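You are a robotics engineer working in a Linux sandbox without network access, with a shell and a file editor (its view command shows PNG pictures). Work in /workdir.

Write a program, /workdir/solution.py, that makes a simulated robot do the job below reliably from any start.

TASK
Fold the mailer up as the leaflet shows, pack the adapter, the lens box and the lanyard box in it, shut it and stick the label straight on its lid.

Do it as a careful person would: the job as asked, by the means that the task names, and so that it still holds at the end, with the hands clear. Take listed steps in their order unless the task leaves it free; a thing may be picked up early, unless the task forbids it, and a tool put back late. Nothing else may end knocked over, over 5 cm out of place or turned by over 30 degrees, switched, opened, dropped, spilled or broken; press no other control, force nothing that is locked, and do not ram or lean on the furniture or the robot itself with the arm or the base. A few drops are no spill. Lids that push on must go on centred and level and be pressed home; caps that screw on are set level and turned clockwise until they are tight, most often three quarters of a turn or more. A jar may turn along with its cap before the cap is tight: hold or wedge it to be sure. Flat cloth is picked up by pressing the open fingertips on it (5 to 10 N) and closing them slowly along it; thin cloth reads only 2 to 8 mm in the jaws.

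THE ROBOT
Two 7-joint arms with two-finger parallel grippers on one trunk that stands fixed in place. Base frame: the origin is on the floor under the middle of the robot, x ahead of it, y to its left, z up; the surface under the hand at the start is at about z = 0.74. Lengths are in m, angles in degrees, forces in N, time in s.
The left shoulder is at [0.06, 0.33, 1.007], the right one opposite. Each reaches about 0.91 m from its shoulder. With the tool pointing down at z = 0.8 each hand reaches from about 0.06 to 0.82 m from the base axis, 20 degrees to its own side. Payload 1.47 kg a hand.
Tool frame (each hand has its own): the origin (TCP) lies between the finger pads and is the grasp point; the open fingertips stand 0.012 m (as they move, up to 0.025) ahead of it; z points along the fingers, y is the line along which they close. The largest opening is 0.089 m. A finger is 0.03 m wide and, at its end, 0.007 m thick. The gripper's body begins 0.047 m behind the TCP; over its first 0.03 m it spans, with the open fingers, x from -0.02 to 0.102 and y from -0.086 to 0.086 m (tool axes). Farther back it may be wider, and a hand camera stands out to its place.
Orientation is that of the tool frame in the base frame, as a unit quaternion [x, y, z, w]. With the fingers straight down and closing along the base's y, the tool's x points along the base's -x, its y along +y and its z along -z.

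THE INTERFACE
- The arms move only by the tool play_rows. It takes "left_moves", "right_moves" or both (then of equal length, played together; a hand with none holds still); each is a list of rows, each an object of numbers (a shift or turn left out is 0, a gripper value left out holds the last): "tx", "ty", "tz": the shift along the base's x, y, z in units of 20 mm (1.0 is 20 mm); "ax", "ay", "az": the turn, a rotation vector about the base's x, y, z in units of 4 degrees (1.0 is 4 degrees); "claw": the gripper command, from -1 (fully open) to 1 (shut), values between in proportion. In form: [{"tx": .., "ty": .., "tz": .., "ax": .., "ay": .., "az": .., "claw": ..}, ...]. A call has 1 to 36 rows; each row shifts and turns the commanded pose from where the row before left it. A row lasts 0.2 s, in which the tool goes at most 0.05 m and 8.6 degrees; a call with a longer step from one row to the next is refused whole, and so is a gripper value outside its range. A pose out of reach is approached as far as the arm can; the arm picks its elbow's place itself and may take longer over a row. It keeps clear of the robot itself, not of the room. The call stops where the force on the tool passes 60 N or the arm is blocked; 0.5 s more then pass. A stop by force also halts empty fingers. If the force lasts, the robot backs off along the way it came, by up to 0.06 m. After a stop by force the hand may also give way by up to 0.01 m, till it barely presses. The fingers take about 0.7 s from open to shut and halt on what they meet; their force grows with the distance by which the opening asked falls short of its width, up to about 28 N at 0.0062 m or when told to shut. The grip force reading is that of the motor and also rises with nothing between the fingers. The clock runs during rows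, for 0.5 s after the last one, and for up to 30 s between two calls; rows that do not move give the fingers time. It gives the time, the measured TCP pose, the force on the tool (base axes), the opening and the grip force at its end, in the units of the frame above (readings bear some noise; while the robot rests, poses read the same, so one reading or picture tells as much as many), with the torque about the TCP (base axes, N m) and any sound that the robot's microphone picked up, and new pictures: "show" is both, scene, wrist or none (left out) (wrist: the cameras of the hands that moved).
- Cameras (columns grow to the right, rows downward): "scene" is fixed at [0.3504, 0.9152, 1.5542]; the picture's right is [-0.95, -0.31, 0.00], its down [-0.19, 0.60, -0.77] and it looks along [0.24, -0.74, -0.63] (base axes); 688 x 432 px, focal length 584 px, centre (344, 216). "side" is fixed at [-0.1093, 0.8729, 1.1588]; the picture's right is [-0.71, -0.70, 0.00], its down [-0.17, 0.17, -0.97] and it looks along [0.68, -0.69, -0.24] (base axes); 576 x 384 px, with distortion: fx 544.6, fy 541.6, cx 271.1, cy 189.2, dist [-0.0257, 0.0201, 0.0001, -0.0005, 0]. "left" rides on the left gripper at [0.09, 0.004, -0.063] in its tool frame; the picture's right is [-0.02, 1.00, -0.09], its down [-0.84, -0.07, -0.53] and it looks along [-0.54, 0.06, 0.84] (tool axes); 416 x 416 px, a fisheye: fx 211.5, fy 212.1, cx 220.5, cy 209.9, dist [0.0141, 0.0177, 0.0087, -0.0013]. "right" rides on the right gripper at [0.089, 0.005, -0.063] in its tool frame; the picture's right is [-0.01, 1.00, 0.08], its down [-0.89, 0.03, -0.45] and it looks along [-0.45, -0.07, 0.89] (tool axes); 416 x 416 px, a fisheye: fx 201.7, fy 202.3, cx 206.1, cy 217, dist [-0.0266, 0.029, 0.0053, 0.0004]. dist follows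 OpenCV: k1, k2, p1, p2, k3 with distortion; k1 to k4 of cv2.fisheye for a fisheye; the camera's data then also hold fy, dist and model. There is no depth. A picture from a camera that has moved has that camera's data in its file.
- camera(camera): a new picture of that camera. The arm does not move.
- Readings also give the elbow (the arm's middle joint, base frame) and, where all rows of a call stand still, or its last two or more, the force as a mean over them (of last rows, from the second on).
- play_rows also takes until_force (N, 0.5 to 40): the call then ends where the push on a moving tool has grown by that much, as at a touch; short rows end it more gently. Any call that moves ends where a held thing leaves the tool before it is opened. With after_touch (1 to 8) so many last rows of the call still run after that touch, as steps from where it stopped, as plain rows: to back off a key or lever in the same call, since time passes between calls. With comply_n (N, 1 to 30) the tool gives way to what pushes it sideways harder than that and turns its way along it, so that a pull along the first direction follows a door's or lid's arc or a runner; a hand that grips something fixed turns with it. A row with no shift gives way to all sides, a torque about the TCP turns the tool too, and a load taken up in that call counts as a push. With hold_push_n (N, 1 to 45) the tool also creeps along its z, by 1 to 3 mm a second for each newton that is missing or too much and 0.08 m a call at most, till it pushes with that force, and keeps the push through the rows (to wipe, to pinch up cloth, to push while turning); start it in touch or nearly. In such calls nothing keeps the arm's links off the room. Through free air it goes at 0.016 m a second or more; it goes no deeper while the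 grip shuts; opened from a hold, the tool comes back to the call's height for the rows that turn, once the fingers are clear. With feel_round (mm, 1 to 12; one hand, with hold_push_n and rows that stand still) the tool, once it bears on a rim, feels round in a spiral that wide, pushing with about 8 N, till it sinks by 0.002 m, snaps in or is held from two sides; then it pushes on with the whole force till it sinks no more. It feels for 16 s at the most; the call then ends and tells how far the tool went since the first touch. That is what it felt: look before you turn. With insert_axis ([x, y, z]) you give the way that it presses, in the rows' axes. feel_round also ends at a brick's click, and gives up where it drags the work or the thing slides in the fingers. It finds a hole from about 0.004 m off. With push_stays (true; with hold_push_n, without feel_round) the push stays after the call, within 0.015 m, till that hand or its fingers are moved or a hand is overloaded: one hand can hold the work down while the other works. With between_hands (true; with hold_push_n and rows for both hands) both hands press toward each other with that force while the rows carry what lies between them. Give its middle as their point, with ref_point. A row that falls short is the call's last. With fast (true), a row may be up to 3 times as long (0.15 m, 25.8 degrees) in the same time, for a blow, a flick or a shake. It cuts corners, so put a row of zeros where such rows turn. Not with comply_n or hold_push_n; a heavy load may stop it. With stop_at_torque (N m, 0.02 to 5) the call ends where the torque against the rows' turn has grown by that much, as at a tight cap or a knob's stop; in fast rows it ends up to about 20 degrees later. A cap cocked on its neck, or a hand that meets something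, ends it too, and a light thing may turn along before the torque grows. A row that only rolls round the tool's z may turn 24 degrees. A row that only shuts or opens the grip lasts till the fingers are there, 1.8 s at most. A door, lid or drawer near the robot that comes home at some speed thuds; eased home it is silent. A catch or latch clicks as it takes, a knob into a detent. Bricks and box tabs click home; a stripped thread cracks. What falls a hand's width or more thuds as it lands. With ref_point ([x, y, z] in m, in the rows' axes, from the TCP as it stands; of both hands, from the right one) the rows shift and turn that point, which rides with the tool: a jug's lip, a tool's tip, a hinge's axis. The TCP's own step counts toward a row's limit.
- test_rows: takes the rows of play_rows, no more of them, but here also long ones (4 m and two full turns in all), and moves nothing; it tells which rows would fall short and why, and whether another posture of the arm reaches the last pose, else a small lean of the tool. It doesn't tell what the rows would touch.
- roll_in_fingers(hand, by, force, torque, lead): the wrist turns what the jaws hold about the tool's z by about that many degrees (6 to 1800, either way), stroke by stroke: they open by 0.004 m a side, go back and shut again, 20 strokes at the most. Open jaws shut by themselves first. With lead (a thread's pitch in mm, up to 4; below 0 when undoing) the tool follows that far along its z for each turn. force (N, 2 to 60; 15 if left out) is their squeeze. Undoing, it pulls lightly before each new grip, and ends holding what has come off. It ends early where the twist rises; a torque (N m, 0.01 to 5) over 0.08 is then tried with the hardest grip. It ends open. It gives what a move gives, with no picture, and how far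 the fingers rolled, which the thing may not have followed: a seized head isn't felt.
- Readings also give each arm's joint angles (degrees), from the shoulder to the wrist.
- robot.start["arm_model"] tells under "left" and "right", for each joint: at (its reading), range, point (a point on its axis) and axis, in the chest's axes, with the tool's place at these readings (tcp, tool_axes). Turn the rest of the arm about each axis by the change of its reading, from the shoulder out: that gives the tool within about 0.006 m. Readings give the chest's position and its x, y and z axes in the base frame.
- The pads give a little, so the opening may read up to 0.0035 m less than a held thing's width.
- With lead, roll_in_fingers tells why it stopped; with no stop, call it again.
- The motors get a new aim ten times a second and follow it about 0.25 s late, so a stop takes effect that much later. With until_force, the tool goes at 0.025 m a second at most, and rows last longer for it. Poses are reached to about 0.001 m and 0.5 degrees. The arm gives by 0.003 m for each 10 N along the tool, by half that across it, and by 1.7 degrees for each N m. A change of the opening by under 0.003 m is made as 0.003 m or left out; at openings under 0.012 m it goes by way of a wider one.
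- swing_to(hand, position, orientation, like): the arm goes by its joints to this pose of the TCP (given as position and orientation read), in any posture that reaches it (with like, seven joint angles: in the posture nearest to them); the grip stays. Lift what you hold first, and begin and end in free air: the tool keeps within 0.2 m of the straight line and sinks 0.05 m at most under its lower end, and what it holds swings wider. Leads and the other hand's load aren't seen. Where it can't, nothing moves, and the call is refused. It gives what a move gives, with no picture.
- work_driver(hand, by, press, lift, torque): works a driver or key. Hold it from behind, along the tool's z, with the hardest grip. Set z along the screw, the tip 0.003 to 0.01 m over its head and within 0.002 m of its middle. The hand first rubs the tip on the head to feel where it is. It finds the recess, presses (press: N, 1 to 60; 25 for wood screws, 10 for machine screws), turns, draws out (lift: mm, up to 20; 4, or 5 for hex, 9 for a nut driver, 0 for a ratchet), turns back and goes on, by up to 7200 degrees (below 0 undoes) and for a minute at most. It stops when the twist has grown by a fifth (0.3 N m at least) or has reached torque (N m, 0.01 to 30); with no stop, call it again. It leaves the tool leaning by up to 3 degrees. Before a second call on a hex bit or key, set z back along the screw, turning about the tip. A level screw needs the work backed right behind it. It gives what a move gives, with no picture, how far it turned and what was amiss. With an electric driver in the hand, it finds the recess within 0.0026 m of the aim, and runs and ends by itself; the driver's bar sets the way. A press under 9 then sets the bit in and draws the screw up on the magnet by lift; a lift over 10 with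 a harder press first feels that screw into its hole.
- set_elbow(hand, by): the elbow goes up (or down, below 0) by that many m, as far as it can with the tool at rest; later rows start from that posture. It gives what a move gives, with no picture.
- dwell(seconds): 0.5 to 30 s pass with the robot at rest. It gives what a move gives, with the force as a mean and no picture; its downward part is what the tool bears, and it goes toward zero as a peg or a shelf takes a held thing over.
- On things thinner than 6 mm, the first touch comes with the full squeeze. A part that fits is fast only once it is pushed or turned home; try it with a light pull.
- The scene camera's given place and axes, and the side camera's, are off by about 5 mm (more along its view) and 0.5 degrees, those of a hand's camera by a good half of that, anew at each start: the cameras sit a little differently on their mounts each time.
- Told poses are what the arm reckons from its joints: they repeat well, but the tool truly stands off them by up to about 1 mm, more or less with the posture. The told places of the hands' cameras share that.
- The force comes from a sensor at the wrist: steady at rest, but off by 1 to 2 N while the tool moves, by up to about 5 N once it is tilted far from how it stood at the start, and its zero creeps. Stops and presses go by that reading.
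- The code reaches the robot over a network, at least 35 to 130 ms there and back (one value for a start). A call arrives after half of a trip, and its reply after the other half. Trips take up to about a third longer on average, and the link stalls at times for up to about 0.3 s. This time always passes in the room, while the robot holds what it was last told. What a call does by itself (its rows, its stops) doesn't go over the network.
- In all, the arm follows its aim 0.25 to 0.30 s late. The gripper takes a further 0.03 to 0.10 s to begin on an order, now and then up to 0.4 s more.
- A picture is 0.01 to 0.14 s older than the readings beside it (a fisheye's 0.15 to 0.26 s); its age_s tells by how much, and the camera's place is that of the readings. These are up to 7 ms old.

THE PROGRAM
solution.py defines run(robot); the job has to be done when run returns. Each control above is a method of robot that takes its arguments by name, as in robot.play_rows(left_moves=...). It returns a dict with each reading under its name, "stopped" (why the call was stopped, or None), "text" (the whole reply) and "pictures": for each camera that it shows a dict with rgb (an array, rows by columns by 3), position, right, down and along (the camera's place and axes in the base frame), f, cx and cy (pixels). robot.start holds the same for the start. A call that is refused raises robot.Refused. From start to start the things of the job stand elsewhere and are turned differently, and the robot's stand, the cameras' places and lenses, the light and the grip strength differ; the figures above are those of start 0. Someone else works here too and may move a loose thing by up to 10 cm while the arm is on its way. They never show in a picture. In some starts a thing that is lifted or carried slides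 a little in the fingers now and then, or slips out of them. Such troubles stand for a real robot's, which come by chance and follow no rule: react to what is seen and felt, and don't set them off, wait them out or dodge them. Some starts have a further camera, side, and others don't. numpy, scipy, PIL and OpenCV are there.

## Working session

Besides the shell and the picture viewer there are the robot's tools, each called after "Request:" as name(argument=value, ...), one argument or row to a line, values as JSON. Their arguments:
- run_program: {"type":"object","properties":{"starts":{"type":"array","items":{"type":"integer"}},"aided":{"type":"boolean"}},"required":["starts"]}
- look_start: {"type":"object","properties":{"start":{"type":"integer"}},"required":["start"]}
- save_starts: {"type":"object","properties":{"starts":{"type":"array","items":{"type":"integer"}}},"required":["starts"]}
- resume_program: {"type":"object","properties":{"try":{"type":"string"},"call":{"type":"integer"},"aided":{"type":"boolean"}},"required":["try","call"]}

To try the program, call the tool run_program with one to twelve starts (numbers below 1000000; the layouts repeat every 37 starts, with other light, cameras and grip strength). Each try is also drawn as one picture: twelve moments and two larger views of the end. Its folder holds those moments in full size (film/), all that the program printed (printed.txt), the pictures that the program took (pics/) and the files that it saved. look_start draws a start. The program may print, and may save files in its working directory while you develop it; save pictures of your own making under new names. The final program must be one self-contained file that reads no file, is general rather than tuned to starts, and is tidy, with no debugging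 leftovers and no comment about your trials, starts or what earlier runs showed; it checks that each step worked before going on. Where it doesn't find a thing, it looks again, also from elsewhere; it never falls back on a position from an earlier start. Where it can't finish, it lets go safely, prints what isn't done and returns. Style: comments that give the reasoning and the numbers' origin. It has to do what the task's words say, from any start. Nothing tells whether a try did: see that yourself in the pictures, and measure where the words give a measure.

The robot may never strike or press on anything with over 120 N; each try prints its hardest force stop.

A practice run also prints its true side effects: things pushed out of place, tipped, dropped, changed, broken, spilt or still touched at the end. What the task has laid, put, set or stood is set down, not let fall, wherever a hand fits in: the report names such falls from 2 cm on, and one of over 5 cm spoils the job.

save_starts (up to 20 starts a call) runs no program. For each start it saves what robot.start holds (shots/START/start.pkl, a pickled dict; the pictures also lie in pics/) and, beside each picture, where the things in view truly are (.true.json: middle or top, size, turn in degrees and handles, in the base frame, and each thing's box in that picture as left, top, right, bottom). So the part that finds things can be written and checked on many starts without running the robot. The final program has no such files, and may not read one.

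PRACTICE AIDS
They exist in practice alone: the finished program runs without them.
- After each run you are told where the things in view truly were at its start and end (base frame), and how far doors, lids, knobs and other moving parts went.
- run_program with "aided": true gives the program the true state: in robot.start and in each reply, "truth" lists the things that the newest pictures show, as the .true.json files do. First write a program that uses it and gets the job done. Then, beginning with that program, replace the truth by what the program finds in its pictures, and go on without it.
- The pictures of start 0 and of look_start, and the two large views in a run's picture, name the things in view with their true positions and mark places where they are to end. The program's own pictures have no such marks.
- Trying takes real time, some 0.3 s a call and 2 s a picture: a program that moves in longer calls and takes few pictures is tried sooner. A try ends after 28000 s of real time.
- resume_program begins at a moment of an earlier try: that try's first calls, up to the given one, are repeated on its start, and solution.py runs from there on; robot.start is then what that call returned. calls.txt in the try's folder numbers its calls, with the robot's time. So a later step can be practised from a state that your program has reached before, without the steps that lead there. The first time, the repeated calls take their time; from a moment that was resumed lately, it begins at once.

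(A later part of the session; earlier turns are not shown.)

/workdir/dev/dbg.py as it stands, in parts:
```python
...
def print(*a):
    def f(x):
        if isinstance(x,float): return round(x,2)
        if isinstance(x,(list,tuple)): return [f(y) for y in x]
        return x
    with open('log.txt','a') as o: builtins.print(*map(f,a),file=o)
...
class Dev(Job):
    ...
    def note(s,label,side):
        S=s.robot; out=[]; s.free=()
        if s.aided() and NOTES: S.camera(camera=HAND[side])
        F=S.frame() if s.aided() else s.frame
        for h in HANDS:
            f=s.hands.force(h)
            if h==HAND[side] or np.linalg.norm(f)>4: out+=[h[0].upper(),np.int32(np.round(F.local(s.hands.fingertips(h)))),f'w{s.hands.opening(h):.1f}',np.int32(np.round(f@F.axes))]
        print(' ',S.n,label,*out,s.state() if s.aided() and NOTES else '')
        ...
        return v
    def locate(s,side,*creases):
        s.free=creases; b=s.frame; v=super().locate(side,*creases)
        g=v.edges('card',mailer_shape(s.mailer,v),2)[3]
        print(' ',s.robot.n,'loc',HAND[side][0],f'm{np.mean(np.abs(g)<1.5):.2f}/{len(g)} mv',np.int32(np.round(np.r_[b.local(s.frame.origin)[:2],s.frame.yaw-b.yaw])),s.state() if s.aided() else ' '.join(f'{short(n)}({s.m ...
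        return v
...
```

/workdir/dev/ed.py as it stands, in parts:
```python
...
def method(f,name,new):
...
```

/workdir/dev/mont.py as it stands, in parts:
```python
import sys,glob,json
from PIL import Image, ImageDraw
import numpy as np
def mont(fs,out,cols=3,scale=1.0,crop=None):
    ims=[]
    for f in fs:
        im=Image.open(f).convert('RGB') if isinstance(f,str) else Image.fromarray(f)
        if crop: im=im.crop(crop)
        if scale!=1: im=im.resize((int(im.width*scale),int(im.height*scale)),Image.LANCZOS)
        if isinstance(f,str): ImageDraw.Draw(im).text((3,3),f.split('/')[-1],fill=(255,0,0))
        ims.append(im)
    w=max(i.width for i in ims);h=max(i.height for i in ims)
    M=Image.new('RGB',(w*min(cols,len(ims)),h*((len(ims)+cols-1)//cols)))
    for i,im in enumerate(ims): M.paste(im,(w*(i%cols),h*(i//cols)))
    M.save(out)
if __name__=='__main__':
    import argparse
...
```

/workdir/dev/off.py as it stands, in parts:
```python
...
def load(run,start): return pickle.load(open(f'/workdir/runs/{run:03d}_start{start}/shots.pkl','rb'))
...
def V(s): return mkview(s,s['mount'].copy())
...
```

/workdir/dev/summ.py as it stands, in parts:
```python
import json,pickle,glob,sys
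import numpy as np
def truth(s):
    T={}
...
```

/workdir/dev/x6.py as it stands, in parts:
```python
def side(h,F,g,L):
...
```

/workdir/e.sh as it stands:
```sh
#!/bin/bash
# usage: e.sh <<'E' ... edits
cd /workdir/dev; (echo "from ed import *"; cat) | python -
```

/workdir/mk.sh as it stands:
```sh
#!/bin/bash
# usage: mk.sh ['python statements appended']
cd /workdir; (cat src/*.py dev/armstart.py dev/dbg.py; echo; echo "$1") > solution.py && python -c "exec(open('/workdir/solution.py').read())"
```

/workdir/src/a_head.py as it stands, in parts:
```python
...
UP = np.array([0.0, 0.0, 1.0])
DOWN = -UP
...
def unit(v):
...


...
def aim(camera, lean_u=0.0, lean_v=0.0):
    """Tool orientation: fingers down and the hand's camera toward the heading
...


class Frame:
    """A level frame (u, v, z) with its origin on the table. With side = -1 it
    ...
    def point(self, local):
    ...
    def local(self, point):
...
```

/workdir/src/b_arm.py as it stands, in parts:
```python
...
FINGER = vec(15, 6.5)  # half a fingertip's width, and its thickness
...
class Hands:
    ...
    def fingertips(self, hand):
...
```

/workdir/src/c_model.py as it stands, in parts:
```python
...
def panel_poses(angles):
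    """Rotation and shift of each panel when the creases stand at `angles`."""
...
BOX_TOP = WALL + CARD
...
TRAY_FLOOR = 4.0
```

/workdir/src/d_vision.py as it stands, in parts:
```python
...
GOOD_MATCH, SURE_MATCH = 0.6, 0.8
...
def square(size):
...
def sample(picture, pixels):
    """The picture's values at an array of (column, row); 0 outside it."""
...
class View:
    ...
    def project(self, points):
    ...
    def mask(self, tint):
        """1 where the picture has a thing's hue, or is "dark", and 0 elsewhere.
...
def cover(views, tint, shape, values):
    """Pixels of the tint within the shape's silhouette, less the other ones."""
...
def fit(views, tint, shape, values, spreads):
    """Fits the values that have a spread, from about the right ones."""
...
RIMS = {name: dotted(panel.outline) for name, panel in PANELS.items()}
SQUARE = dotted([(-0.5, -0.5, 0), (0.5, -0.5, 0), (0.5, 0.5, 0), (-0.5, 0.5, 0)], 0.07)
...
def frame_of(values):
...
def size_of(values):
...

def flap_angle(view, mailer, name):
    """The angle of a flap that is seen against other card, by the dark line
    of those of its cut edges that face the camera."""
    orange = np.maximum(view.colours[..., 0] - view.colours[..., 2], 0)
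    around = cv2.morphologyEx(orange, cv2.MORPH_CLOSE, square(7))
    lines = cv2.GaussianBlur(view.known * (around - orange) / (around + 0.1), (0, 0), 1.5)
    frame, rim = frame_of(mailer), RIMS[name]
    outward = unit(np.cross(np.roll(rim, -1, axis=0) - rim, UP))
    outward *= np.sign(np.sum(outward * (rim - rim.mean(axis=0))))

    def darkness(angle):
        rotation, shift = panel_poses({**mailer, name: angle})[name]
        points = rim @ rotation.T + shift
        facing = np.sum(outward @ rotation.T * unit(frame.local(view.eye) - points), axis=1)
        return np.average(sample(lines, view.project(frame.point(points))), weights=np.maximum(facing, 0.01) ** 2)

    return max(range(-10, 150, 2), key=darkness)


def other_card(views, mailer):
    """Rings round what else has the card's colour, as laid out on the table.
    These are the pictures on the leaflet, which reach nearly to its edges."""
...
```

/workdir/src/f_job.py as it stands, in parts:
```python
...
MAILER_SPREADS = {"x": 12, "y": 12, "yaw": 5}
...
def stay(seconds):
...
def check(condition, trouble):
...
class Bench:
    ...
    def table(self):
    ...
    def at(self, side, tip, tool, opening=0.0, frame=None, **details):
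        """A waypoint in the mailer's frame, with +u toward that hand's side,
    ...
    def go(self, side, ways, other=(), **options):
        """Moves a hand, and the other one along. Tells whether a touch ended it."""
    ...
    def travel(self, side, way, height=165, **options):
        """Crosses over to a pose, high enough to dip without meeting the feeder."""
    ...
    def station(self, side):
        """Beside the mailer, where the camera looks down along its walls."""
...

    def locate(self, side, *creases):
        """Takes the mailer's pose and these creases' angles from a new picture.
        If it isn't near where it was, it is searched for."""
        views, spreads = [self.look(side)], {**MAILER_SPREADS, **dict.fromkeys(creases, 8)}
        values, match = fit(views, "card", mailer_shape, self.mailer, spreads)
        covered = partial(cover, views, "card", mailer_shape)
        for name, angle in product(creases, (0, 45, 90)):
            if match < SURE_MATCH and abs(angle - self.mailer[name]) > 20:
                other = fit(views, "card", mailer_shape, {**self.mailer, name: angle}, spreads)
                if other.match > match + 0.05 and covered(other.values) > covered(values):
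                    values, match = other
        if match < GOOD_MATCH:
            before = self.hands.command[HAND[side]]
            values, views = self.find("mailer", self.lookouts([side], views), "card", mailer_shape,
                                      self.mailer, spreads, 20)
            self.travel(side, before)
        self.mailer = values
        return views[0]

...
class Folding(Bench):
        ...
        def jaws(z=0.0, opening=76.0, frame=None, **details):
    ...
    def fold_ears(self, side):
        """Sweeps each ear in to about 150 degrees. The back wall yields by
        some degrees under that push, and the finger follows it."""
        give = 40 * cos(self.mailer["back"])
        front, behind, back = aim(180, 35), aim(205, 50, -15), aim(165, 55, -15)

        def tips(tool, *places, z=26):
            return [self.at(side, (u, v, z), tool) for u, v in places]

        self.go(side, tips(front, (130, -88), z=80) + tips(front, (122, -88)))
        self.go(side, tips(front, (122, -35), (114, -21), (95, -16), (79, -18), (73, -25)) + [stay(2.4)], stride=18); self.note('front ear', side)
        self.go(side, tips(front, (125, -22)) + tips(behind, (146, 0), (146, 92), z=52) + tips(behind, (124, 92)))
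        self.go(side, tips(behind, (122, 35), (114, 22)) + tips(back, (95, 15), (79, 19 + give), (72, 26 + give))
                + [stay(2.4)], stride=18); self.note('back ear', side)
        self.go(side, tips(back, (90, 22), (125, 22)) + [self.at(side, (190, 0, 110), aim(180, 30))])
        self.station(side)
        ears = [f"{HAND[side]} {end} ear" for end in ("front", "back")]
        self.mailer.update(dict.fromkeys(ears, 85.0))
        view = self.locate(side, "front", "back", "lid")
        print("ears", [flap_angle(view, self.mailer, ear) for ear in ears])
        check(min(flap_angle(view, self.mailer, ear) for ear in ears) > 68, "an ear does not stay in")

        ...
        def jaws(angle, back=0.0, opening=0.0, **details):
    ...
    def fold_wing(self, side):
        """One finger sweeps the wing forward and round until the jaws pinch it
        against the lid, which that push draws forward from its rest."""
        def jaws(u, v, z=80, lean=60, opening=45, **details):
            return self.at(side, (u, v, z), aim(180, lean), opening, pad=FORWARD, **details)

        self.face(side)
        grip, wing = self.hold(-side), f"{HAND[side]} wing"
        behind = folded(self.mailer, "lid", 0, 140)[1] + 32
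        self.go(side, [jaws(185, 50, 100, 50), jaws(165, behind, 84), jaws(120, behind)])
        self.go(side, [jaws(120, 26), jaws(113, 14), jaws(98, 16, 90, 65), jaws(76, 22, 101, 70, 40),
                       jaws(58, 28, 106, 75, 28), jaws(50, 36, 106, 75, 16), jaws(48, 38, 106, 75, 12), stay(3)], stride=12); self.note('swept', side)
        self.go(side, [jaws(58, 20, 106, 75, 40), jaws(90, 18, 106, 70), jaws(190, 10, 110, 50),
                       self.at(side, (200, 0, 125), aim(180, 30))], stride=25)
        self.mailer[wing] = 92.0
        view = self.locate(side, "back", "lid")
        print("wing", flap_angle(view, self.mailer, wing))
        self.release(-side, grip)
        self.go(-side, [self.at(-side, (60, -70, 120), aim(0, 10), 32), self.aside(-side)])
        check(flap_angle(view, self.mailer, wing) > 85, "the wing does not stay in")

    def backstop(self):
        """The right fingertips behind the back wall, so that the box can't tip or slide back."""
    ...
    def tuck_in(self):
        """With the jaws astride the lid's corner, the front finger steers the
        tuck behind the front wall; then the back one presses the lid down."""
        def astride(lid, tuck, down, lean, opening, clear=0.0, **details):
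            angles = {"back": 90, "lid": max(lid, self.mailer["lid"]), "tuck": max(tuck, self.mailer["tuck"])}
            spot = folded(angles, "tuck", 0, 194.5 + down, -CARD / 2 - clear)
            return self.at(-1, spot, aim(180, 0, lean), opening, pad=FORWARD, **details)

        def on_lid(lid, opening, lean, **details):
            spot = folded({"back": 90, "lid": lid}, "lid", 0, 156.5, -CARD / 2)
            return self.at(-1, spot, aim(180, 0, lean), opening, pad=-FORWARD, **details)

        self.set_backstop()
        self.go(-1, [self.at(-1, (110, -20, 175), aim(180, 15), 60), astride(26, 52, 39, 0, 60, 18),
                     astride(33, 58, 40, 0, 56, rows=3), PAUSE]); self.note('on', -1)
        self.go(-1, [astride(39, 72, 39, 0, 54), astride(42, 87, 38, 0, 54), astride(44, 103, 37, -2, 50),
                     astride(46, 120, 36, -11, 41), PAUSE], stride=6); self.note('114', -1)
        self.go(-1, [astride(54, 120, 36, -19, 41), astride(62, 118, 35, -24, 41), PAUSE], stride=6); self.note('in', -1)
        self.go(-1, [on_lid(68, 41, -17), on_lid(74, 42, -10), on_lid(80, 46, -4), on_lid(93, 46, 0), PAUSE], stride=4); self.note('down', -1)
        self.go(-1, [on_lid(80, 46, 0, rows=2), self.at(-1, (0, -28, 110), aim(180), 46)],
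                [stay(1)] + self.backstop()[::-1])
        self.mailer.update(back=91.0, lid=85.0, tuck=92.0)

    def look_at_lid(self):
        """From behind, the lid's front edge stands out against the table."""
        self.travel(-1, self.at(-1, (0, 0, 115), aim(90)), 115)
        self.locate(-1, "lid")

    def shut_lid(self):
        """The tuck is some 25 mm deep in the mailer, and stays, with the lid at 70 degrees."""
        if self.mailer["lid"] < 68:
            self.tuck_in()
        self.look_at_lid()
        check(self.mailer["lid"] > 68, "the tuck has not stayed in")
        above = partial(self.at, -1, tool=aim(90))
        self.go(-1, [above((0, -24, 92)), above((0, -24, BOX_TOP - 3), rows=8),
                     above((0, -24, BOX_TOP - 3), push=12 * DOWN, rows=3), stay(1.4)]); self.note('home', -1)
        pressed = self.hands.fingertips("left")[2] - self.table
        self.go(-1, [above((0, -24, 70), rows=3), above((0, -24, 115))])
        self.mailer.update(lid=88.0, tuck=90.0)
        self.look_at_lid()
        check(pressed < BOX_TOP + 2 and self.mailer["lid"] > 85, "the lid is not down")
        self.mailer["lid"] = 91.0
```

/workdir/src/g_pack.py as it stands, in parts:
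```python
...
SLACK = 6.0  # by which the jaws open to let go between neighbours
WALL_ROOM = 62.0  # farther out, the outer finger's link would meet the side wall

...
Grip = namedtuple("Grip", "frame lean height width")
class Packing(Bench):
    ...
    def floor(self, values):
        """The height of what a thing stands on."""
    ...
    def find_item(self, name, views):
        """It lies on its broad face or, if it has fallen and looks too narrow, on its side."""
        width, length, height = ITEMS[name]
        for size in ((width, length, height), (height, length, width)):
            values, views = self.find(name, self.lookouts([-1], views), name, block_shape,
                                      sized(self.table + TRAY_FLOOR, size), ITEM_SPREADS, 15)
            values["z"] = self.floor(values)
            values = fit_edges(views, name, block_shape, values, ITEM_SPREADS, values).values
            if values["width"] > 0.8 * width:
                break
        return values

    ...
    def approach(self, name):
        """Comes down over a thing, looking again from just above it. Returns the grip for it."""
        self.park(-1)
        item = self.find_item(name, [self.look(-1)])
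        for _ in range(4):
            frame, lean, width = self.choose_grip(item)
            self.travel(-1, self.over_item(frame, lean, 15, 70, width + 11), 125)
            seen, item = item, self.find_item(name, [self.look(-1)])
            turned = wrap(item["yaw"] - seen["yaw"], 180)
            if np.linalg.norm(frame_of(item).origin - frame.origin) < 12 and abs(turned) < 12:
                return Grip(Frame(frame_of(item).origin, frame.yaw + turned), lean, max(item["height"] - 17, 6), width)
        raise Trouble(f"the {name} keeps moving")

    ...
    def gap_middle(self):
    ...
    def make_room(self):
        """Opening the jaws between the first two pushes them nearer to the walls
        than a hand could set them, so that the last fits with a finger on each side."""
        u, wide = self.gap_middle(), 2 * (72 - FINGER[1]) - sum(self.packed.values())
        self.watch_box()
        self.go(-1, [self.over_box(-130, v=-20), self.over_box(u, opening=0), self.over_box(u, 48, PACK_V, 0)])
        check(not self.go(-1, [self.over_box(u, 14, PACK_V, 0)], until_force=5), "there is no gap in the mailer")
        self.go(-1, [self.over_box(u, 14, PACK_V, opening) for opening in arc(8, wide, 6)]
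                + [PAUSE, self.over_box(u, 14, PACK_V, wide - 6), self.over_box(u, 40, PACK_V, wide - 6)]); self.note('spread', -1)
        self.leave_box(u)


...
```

```bash
cd /workdir && ./e.sh <<'E'
sub('g','WALL_ROOM = 62.0','WALL_ROOM = 57.0',
'''        """Opening the jaws between the first two pushes them nearer to the walls
        than a hand could set them, so that the last fits with a finger on each side."""
        u, wide = self.gap_middle(), 2 * (72 - FINGER[1]) - sum(self.packed.values())
''','''        """Opening the jaws between the first two pushes them nearer to the walls
        than a hand could set them, so that the last fits with a finger on each
        side. They go no farther, since the lid's wings come down along the walls."""
        u, wide = self.gap_middle(), 49
''',
'''                return Grip(Frame(frame_of(item).origin, frame.yaw + turned), lean, max(item["height"] - 17, 6), width)
''','''                frame = Frame(frame_of(item).origin, frame.yaw + turned)
                least = 6 if self.on_tray(frame.point(SQUARE * (width + 38, 42, 0))) else 10  # to clear its rim
                return Grip(frame, lean, max(item["height"] - 17, least), width)
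''',
'''            values["z"] = self.floor(values)
''','''            values["z"] = self.table + TRAY_FLOOR * self.on_tray(frame_of(values).origin)
''')
method('g','floor','''
    def on_tray(self, points):
        return np.all(np.abs(frame_of(self.tray).local(points)[..., :2]) < size_of(self.tray)[:2] / 2)
''')
sub('f','jaws(48, 38, 106, 75, 12)','jaws(48, 38, 106, 75, 13)',
'''    def locate(self, side, *creases):
        """Takes the mailer's pose and these creases' angles from a new picture.
        If it isn't near where it was, it is searched for."""''','''    def locate(self, side, *creases, enough=SURE_MATCH):
        """Takes the mailer's pose and these creases' angles from a new picture.
        Unless the expected ones match well enough, others are tried too.
        If it isn't near where it was, it is searched for."""''',
'if match < SURE_MATCH and abs(angle','if match < enough and abs(angle',
'''self.at(-1, (0, -28, 110), aim(180), 46)],
                [stay(1)] + self.backstop()[::-1])
        self.mailer.update(back=91.0, lid=85.0, tuck=92.0)
''','''self.at(-1, (0, -28, 165), aim(180), 46)],
                [stay(1)] + self.backstop()[::-1])
        self.mailer.update(back=91.0, lid=85.0, tuck=92.0)
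''')
method('f','look_at_lid','''
    def tucked(self):
        """The tuck is some 25 mm deep in the mailer, and stays, with the lid at 70 degrees."""
        self.station(-1)
        self.locate(-1, "lid", "tuck", enough=1)
        return self.mailer["lid"] > 66
''')
method('f','shut_lid','''
    def shut_lid(self):
        """The last look is from behind, where a front edge that is still up stands out against the table."""
        if self.mailer["lid"] < 35 or not self.tucked():
            self.tuck_in()
            check(self.tucked(), "the tuck has not stayed in")
        above = partial(self.at, -1, tool=aim(90))
        self.travel(-1, above((0, -24, 115)), 125)
        self.go(-1, [above((0, -24, 92)), above((0, -24, BOX_TOP - 3), rows=8),
                     above((0, -24, BOX_TOP - 3), push=12 * DOWN, rows=3), stay(1.4)]); self.note('home', -1)
        pressed = self.hands.fingertips("left")[2] - self.table
        self.go(-1, [above((0, -24, 70), rows=3), above((0, -24, 115)), above((0, 0, 125))])
        self.mailer.update(lid=88.0, tuck=90.0)
        self.locate(-1, "lid")
        check(pressed < BOX_TOP + 2 and self.mailer["lid"] > 85, "the lid is not down")
        self.mailer["lid"] = 91.0
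''')
sub('/workdir/dev/dbg.py','def locate(s,side,*creases):','def locate(s,side,*creases,**k):','super().locate(side,*creases)','super().locate(side,*creases,**k)')
method('d','flap_angle','''
def flap_angle(view, mailer, name):
    """The angle of a flap. Where it is seen against other card, the silhouette
    allows many; then the line of the cut edges that face the camera decides."""
    orange = np.maximum(view.colours[..., 0] - view.colours[..., 2], 0)
    around = cv2.morphologyEx(orange, cv2.MORPH_CLOSE, square(7))
    lines = cv2.GaussianBlur(view.known * (around - orange) / (around + 0.1), (0, 0), 1.5)
    frame, rim = frame_of(mailer), RIMS[name]
    outward = unit(np.cross(np.roll(rim, -1, axis=0) - rim, UP))
    outward *= np.sign(np.sum(outward * (rim - rim.mean(axis=0))))

    def darkness(angle):
        rotation, shift = panel_poses({**mailer, name: angle})[name]
        points = rim @ rotation.T + shift
        facing = np.sum(outward @ rotation.T * unit(frame.local(view.eye) - points), axis=1)
        return np.average(sample(lines, view.project(frame.point(points))), weights=np.maximum(facing, 0.01) ** 2)

    covers = {angle: cover([view], "card", mailer_shape, {**mailer, name: angle}) for angle in range(-10, 150, 2)}
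    if DBG: print({a: (int(c - max(covers.values())), round(darkness(a), 2)) for a, c in covers.items() if a % 10 == 0})
    return max((angle for angle in covers if covers[angle] > max(covers.values()) - 200), key=darkness)
''')
E
cat > tmp/t.py <<'E'
from off import *
DBG=1
for s in load(77,3):
    if s['n'] in (384,400,425):
        v=V(s); nm=s['hand']+' wing'
        m=fit([v],'card',mailer_shape,s['prior'],{**MAILER_SPREADS,'back':8,'lid':8}).values
        t=time.time(); print(s['n'],flap_angle(v,m,nm),[(n,t['now']) for n,t in s['T'].items() if 'wing' in n],time.time()-t)
for r,st in ((75,3),(76,3),(77,3),(66,0)):
  try: S=load(r,st)
  except Exception as e: continue
  for s in S:
    h=s['hand']
    if s['prior'].get(h+' front ear')==85 and abs(s['prior'][h+' outer'])<15:
        v=V(s); m=fit([v],'card',mailer_shape,s['prior'],{**MAILER_SPREADS,'back':8,'lid':8,'front':8}).values
        print(r,s['n'],[flap_angle(v,m,f'{h} {e} ear') for e in('front','back')],[(n,t['now']) for n,t in s['T'].items() if 'ear' in n and h in n])
E
cd dev && python ../tmp/t.py 2>&1 || PYTHONPATH=/workdir/dev python ../tmp/t.py
```

```text
Traceback (most recent call last):
  File "/workdir/dev/../tmp/t.py", line 1, in <module>
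    from off import *
ModuleNotFoundError: No module named 'off'Traceback (most recent call last):
  File "/workdir/dev/../tmp/t.py", line 1, in <module>
    from off import *
  File "/workdir/dev/off.py", line 3, in <module>
    for f in sorted(glob.glob('/workdir/src/*.py')): exec(compile(open(f).read(),f,'exec'))
                                                     ~~~~^^^^^^^^^^^^^^^^^^^^^^^^^^^^^^^^^^
  File "/workdir/src/a_head.py", line 6, in <module>
    import cv2
ModuleNotFoundError: No module named 'cv2'
```

```bash
cd /workdir && echo $PYTHONPATH; cat > py.sh <<'E'
#!/bin/bash
# usage: py.sh <<'E' (off.py preloaded)
cd /workdir/dev; (echo "from off import *; import off"; cat) | python -
E
chmod +x py.sh; sed -i 's/^DBG=1/off.DBG=1/' tmp/t.py; ./py.sh < tmp/t.py
```

```text
{-10: (-1669, 0.04), 0: (-1329, 0.04), 10: (-905, 0.05), 20: (-397, 0.04), 30: (-3, 0.02), 40: (-32, 0.03), 50: (-39, 0.02), 60: (-32, 0.02), 70: (-21, 0.01), 80: (-15, 0.02), 90: (-12, 0.08), 100: (-3, 0.09), 110: (0, 0.05), 120: (0, 0.03), 130: (-3, 0.02), 140: (-7, 0.01)}
384 96 [('mailer right lid wing', 165.3), ('mailer left lid wing', -1.3)] 0.0659036636352539
{-10: (-2064, 0.09), 0: (-1630, 0.09), 10: (-1103, 0.08), 20: (-497, 0.1), 30: (0, 0.02), 40: (-33, 0.03), 50: (-44, 0.04), 60: (-38, 0.02), 70: (-32, 0.02), 80: (-20, 0.02), 90: (-10, 0.06), 100: (-6, 0.08), 110: (-2, 0.05), 120: (0, 0.04), 130: (-1, 0.05), 140: (-5, 0.04)}
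400 96 [('mailer right lid wing', 93.9), ('mailer left lid wing', 163.6)] 0.06587696075439453
{-10: (-2001, 0.11), 0: (-1577, 0.11), 10: (-1037, 0.1), 20: (-415, 0.1), 30: (0, 0.02), 40: (-36, 0.03), 50: (-41, 0.02), 60: (-35, 0.03), 70: (-38, 0.02), 80: (-21, 0.02), 90: (-11, 0.03), 100: (-9, 0.16), 110: (-4, 0.07), 120: (-2, 0.05), 130: (-7, 0.05), 140: (-10, 0.05)}
425 102 [('mailer right lid wing', 93.8), ('mailer left lid wing', 165.1)] 0.06581306457519531
{-10: (-510, 0.12), 0: (-330, 0.12), 10: (-133, 0.09), 20: (-29, 0.04), 30: (-1, 0.03), 40: (-8, 0.02), 50: (-11, 0.02), 60: (-10, 0.02), 70: (-7, 0.02), 80: (-6, 0.08), 90: (-4, 0.13), 100: (-4, 0.05), 110: (-1, 0.03), 120: (0, 0.03), 130: (0, 0.03), 140: (0, 0.02)}
{-10: (-982, 0.12), 0: (-844, 0.11), 10: (-655, 0.11), 20: (-452, 0.09), 30: (-264, 0.08), 40: (-116, 0.05), 50: (-15, 0.05), 60: (-3, 0.02), 70: (-5, 0.04), 80: (-4, 0.12), 90: (-4, 0.03), 100: (-1, 0.02), 110: (0, 0.02), 120: (0, 0.01), 130: (0, 0.02), 140: (0, 0.02)}
75 159 [86, 76] [('mailer left front ear', 85.3), ('mailer left back ear', 136.6)]
{-10: (-413, 0.04), 0: (-269, 0.04), 10: (-118, 0.03), 20: (-38, 0.02), 30: (-4, 0.02), 40: (-1, 0.02), 50: (-5, 0.03), 60: (-4, 0.03), 70: (-4, 0.04), 80: (-3, 0.11), 90: (-3, 0.13), 100: (-1, 0.06), 110: (0, 0.03), 120: (0, 0.02), 130: (0, 0.01), 140: (0, 0.01)}
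{-10: (-827, 0.05), 0: (-723, 0.05), 10: (-561, 0.05), 20: (-390, 0.04), 30: (-240, 0.03), 40: (-118, 0.03), 50: (-29, 0.04), 60: (-1, 0.04), 70: (-4, 0.03), 80: (-3, 0.19), 90: (-3, 0.05), 100: (-1, 0.02), 110: (0, 0.01), 120: (0, 0.01), 130: (0, 0.01), 140: (0, 0.01)}
75 218 [86, 80] [('mailer right front ear', 86.3), ('mailer right back ear', 146.0)]
{-10: (-523, 0.09), 0: (-355, 0.09), 10: (-152, 0.08), 20: (-46, 0.06), 30: (-3, 0.03), 40: (-6, 0.01), 50: (-9, 0.02), 60: (-10, 0.02), 70: (-7, 0.02), 80: (-6, 0.08), 90: (-4, 0.13), 100: (-3, 0.05), 110: (-1, 0.04), 120: (0, 0.03), 130: (0, 0.02), 140: (0, 0.02)}
{-10: (-970, 0.12), 0: (-823, 0.11), 10: (-633, 0.11), 20: (-427, 0.1), 30: (-245, 0.07), 40: (-102, 0.06), 50: (-14, 0.05), 60: (-3, 0.03), 70: (-3, 0.04), 80: (-3, 0.14), 90: (-2, 0.04), 100: (-1, 0.03), 110: (-1, 0.02), 120: (-1, 0.02), 130: (0, 0.02), 140: (-1, 0.02)}
76 159 [86, 78] [('mailer left front ear', 85.2), ('mailer left back ear', 138.0)]
{-10: (-413, 0.04), 0: (-255, 0.04), 10: (-112, 0.03), 20: (-32, 0.01), 30: (-2, 0.02), 40: (-3, 0.02), 50: (-5, 0.03), 60: (-5, 0.03), 70: (-3, 0.03), 80: (-1, 0.1), 90: (-1, 0.1), 100: (0, 0.04), 110: (0, 0.03), 120: (0, 0.02), 130: (0, 0.02), 140: (0, 0.01)}
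{-10: (-380, 0.11), 0: (-229, 0.15), 10: (-79, 0.14), 20: (-16, 0.11), 30: (-1, 0.07), 40: (-2, 0.04), 50: (-4, 0.04), 60: (-2, 0.05), 70: (-2, 0.03), 80: (0, 0.07), 90: (0, 0.14), 100: (-1, 0.06), 110: (0, 0.04), 120: (0, 0.03), 130: (0, 0.02), 140: (0, 0.02)}
77 258 [84, 88] [('mailer right front ear', 85.2), ('mailer right back ear', 156.9)]
{-10: (-501, 0.06), 0: (-326, 0.05), 10: (-125, 0.05), 20: (-36, 0.03), 30: (0, 0.03), 40: (-5, 0.02), 50: (-7, 0.03), 60: (-5, 0.02), 70: (-4, 0.02), 80: (-3, 0.12), 90: (-1, 0.1), 100: (0, 0.05), 110: (0, 0.03), 120: (0, 0.02), 130: (0, 0.02), 140: (0, 0.01)}
{-10: (-899, 0.04), 0: (-747, 0.04), 10: (-559, 0.03), 20: (-360, 0.03), 30: (-187, 0.03), 40: (-73, 0.02), 50: (-6, 0.04), 60: (-6, 0.03), 70: (-2, 0.04), 80: (-1, 0.14), 90: (-1, 0.05), 100: (-1, 0.03), 110: (0, 0.02), 120: (0, 0.02), 130: (0, 0.02), 140: (-2, 0.02)}
66 129 [84, 78] [('mailer left front ear', 82.9), ('mailer left back ear', 137.1)]
{-10: (-497, 0.02), 0: (-330, 0.02), 10: (-151, 0.02), 20: (-44, 0.02), 30: (-3, 0.02), 40: (-7, 0.02), 50: (-12, 0.03), 60: (-11, 0.03), 70: (-9, 0.02), 80: (-9, 0.09), 90: (-3, 0.09), 100: (-3, 0.05), 110: (-2, 0.03), 120: (-1, 0.03), 130: (0, 0.02), 140: (0, 0.02)}
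{-10: (-387, 0.09), 0: (-209, 0.12), 10: (-58, 0.12), 20: (-1, 0.08), 30: (-6, 0.05), 40: (-8, 0.03), 50: (-7, 0.04), 60: (-4, 0.03), 70: (-3, 0.02), 80: (-2, 0.11), 90: (-1, 0.11), 100: (0, 0.05), 110: (0, 0.04), 120: (0, 0.03), 130: (0, 0.03), 140: (-2, 0.03)}
66 177 [84, 84] [('mailer right front ear', 82.8), ('mailer right back ear', 148.4)]
```

```bash
cd /workdir && ./e.sh <<'E'
sub('d','''    lines = cv2.GaussianBlur(view.known * (around - orange) / (around + 0.1), (0, 0), 1.5)
''','''    card = view.known * cv2.erode(cv2.dilate(view.mask("card"), square(9)), square(13))
    lines = cv2.GaussianBlur(card * (around - orange) / (around + 0.1), (0, 0), 1.5)
''','max(covers.values()) - 200','max(covers.values()) - 150',
'''    if DBG: print({a: (int(c - max(covers.values())), round(darkness(a), 2)) for a, c in covers.items() if a % 10 == 0})
''','''    if DBG: print([int(100*darkness(a)) for a in covers if a % 6 == 0])
''')
E
./py.sh < tmp/t.py | sed 's/, / /g' | cut -c1-110;  ./e.sh <<'E'
sub('d','''    if DBG: print([int(100*darkness(a)) for a in covers if a % 6 == 0])
''','')
E
sed -n '279,283p' runs/077_start3/calls.txt | cut -c1-100; ./mk.sh 'FIRST=7;LOAD="/workdir/runs/077_start3/state7.pkl"'
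```

```text
[0 0 0 0 0 0 0 1 3 2 0 0 0 1 1 3 7 9 7 5 3 2 1 1 1 0]
384 96 [('mailer right lid wing' 165.3) ('mailer left lid wing' -1.3)] 0.06804323196411133
[0 0 0 0 0 0 0 1 4 1 0 1 1 1 1 2 5 8 5 4 3 3 3 3 3 2]
400 94 [('mailer right lid wing' 93.9) ('mailer left lid wing' 163.6)] 0.06870126724243164
[0 0 0 0 0 0 0 1 3 1 0 0 1 1 1 2 3 6 8 6 4 4 4 3 3 3]
425 102 [('mailer right lid wing' 93.8) ('mailer left lid wing' 165.1)] 0.06792640686035156
[0 0 0 0 0 0 0 0 1 1 2 2 1 1 4 15 12 6 4 3 2 2 2 2 1 1]
[0 0 0 0 0 0 0 0 0 0 1 2 1 8 14 6 3 2 1 1 1 1 1 1 1 1]
75 159 [86 76] [('mailer left front ear' 85.3) ('mailer left back ear' 136.6)]
[0 0 0 0 0 0 0 0 1 2 2 2 3 4 7 16 12 7 4 3 2 1 1 1 1 1]
[0 0 0 0 0 0 0 0 0 0 1 2 1 4 16 13 4 2 1 1 1 1 1 1 1 1]
75 218 [86 80] [('mailer right front ear' 86.3) ('mailer right back ear' 146.0)]
[0 0 0 0 0 0 0 0 1 1 2 2 1 1 4 15 12 6 4 3 3 2 2 2 1 1]
[0 0 0 0 0 0 0 0 0 0 1 2 1 6 15 7 3 2 2 1 1 1 1 1 1 1]
76 159 [86 78] [('mailer left front ear' 85.2) ('mailer left back ear' 138.0)]
[0 0 0 0 0 0 0 0 1 2 2 2 3 3 7 14 10 5 3 2 2 1 1 1 1 1]
[4 5 5 5 5 4 3 3 3 3 4 5 4 3 4 12 14 7 4 3 3 2 2 2 2 2]
77 258 [84 88] [('mailer right front ear' 85.2) ('mailer right back ear' 156.9)]
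[0 0 0 0 0 0 0 1 2 2 2 2 1 2 7 16 9 5 3 3 2 2 1 1 1 1]
[0 0 0 0 0 0 0 0 0 0 2 2 2 6 15 8 4 3 2 2 1 1 1 1 1 1]
66 129 [84 78] [('mailer left front ear' 82.9) ('mailer left back ear' 137.1)]
[0 0 0 0 0 0 0 0 1 2 2 2 1 2 6 12 8 5 3 3 2 2 2 1 1 1]
[4 5 5 5 4 3 3 3 2 3 4 3 2 2 7 16 10 5 4 3 3 3 2 2 2 2]
66 177 [84 84] [('mailer right front ear' 82.8) ('mailer right back ear' 148.4)]
279 558.1 s play_rows
280 560.2 s play_rows
281 561.6 s play_rows
282 565.8 s play_rows
283 567.0 s dwell
```

```bash
cd /workdir && ./mk.sh ''
```

```text
(no output)
```

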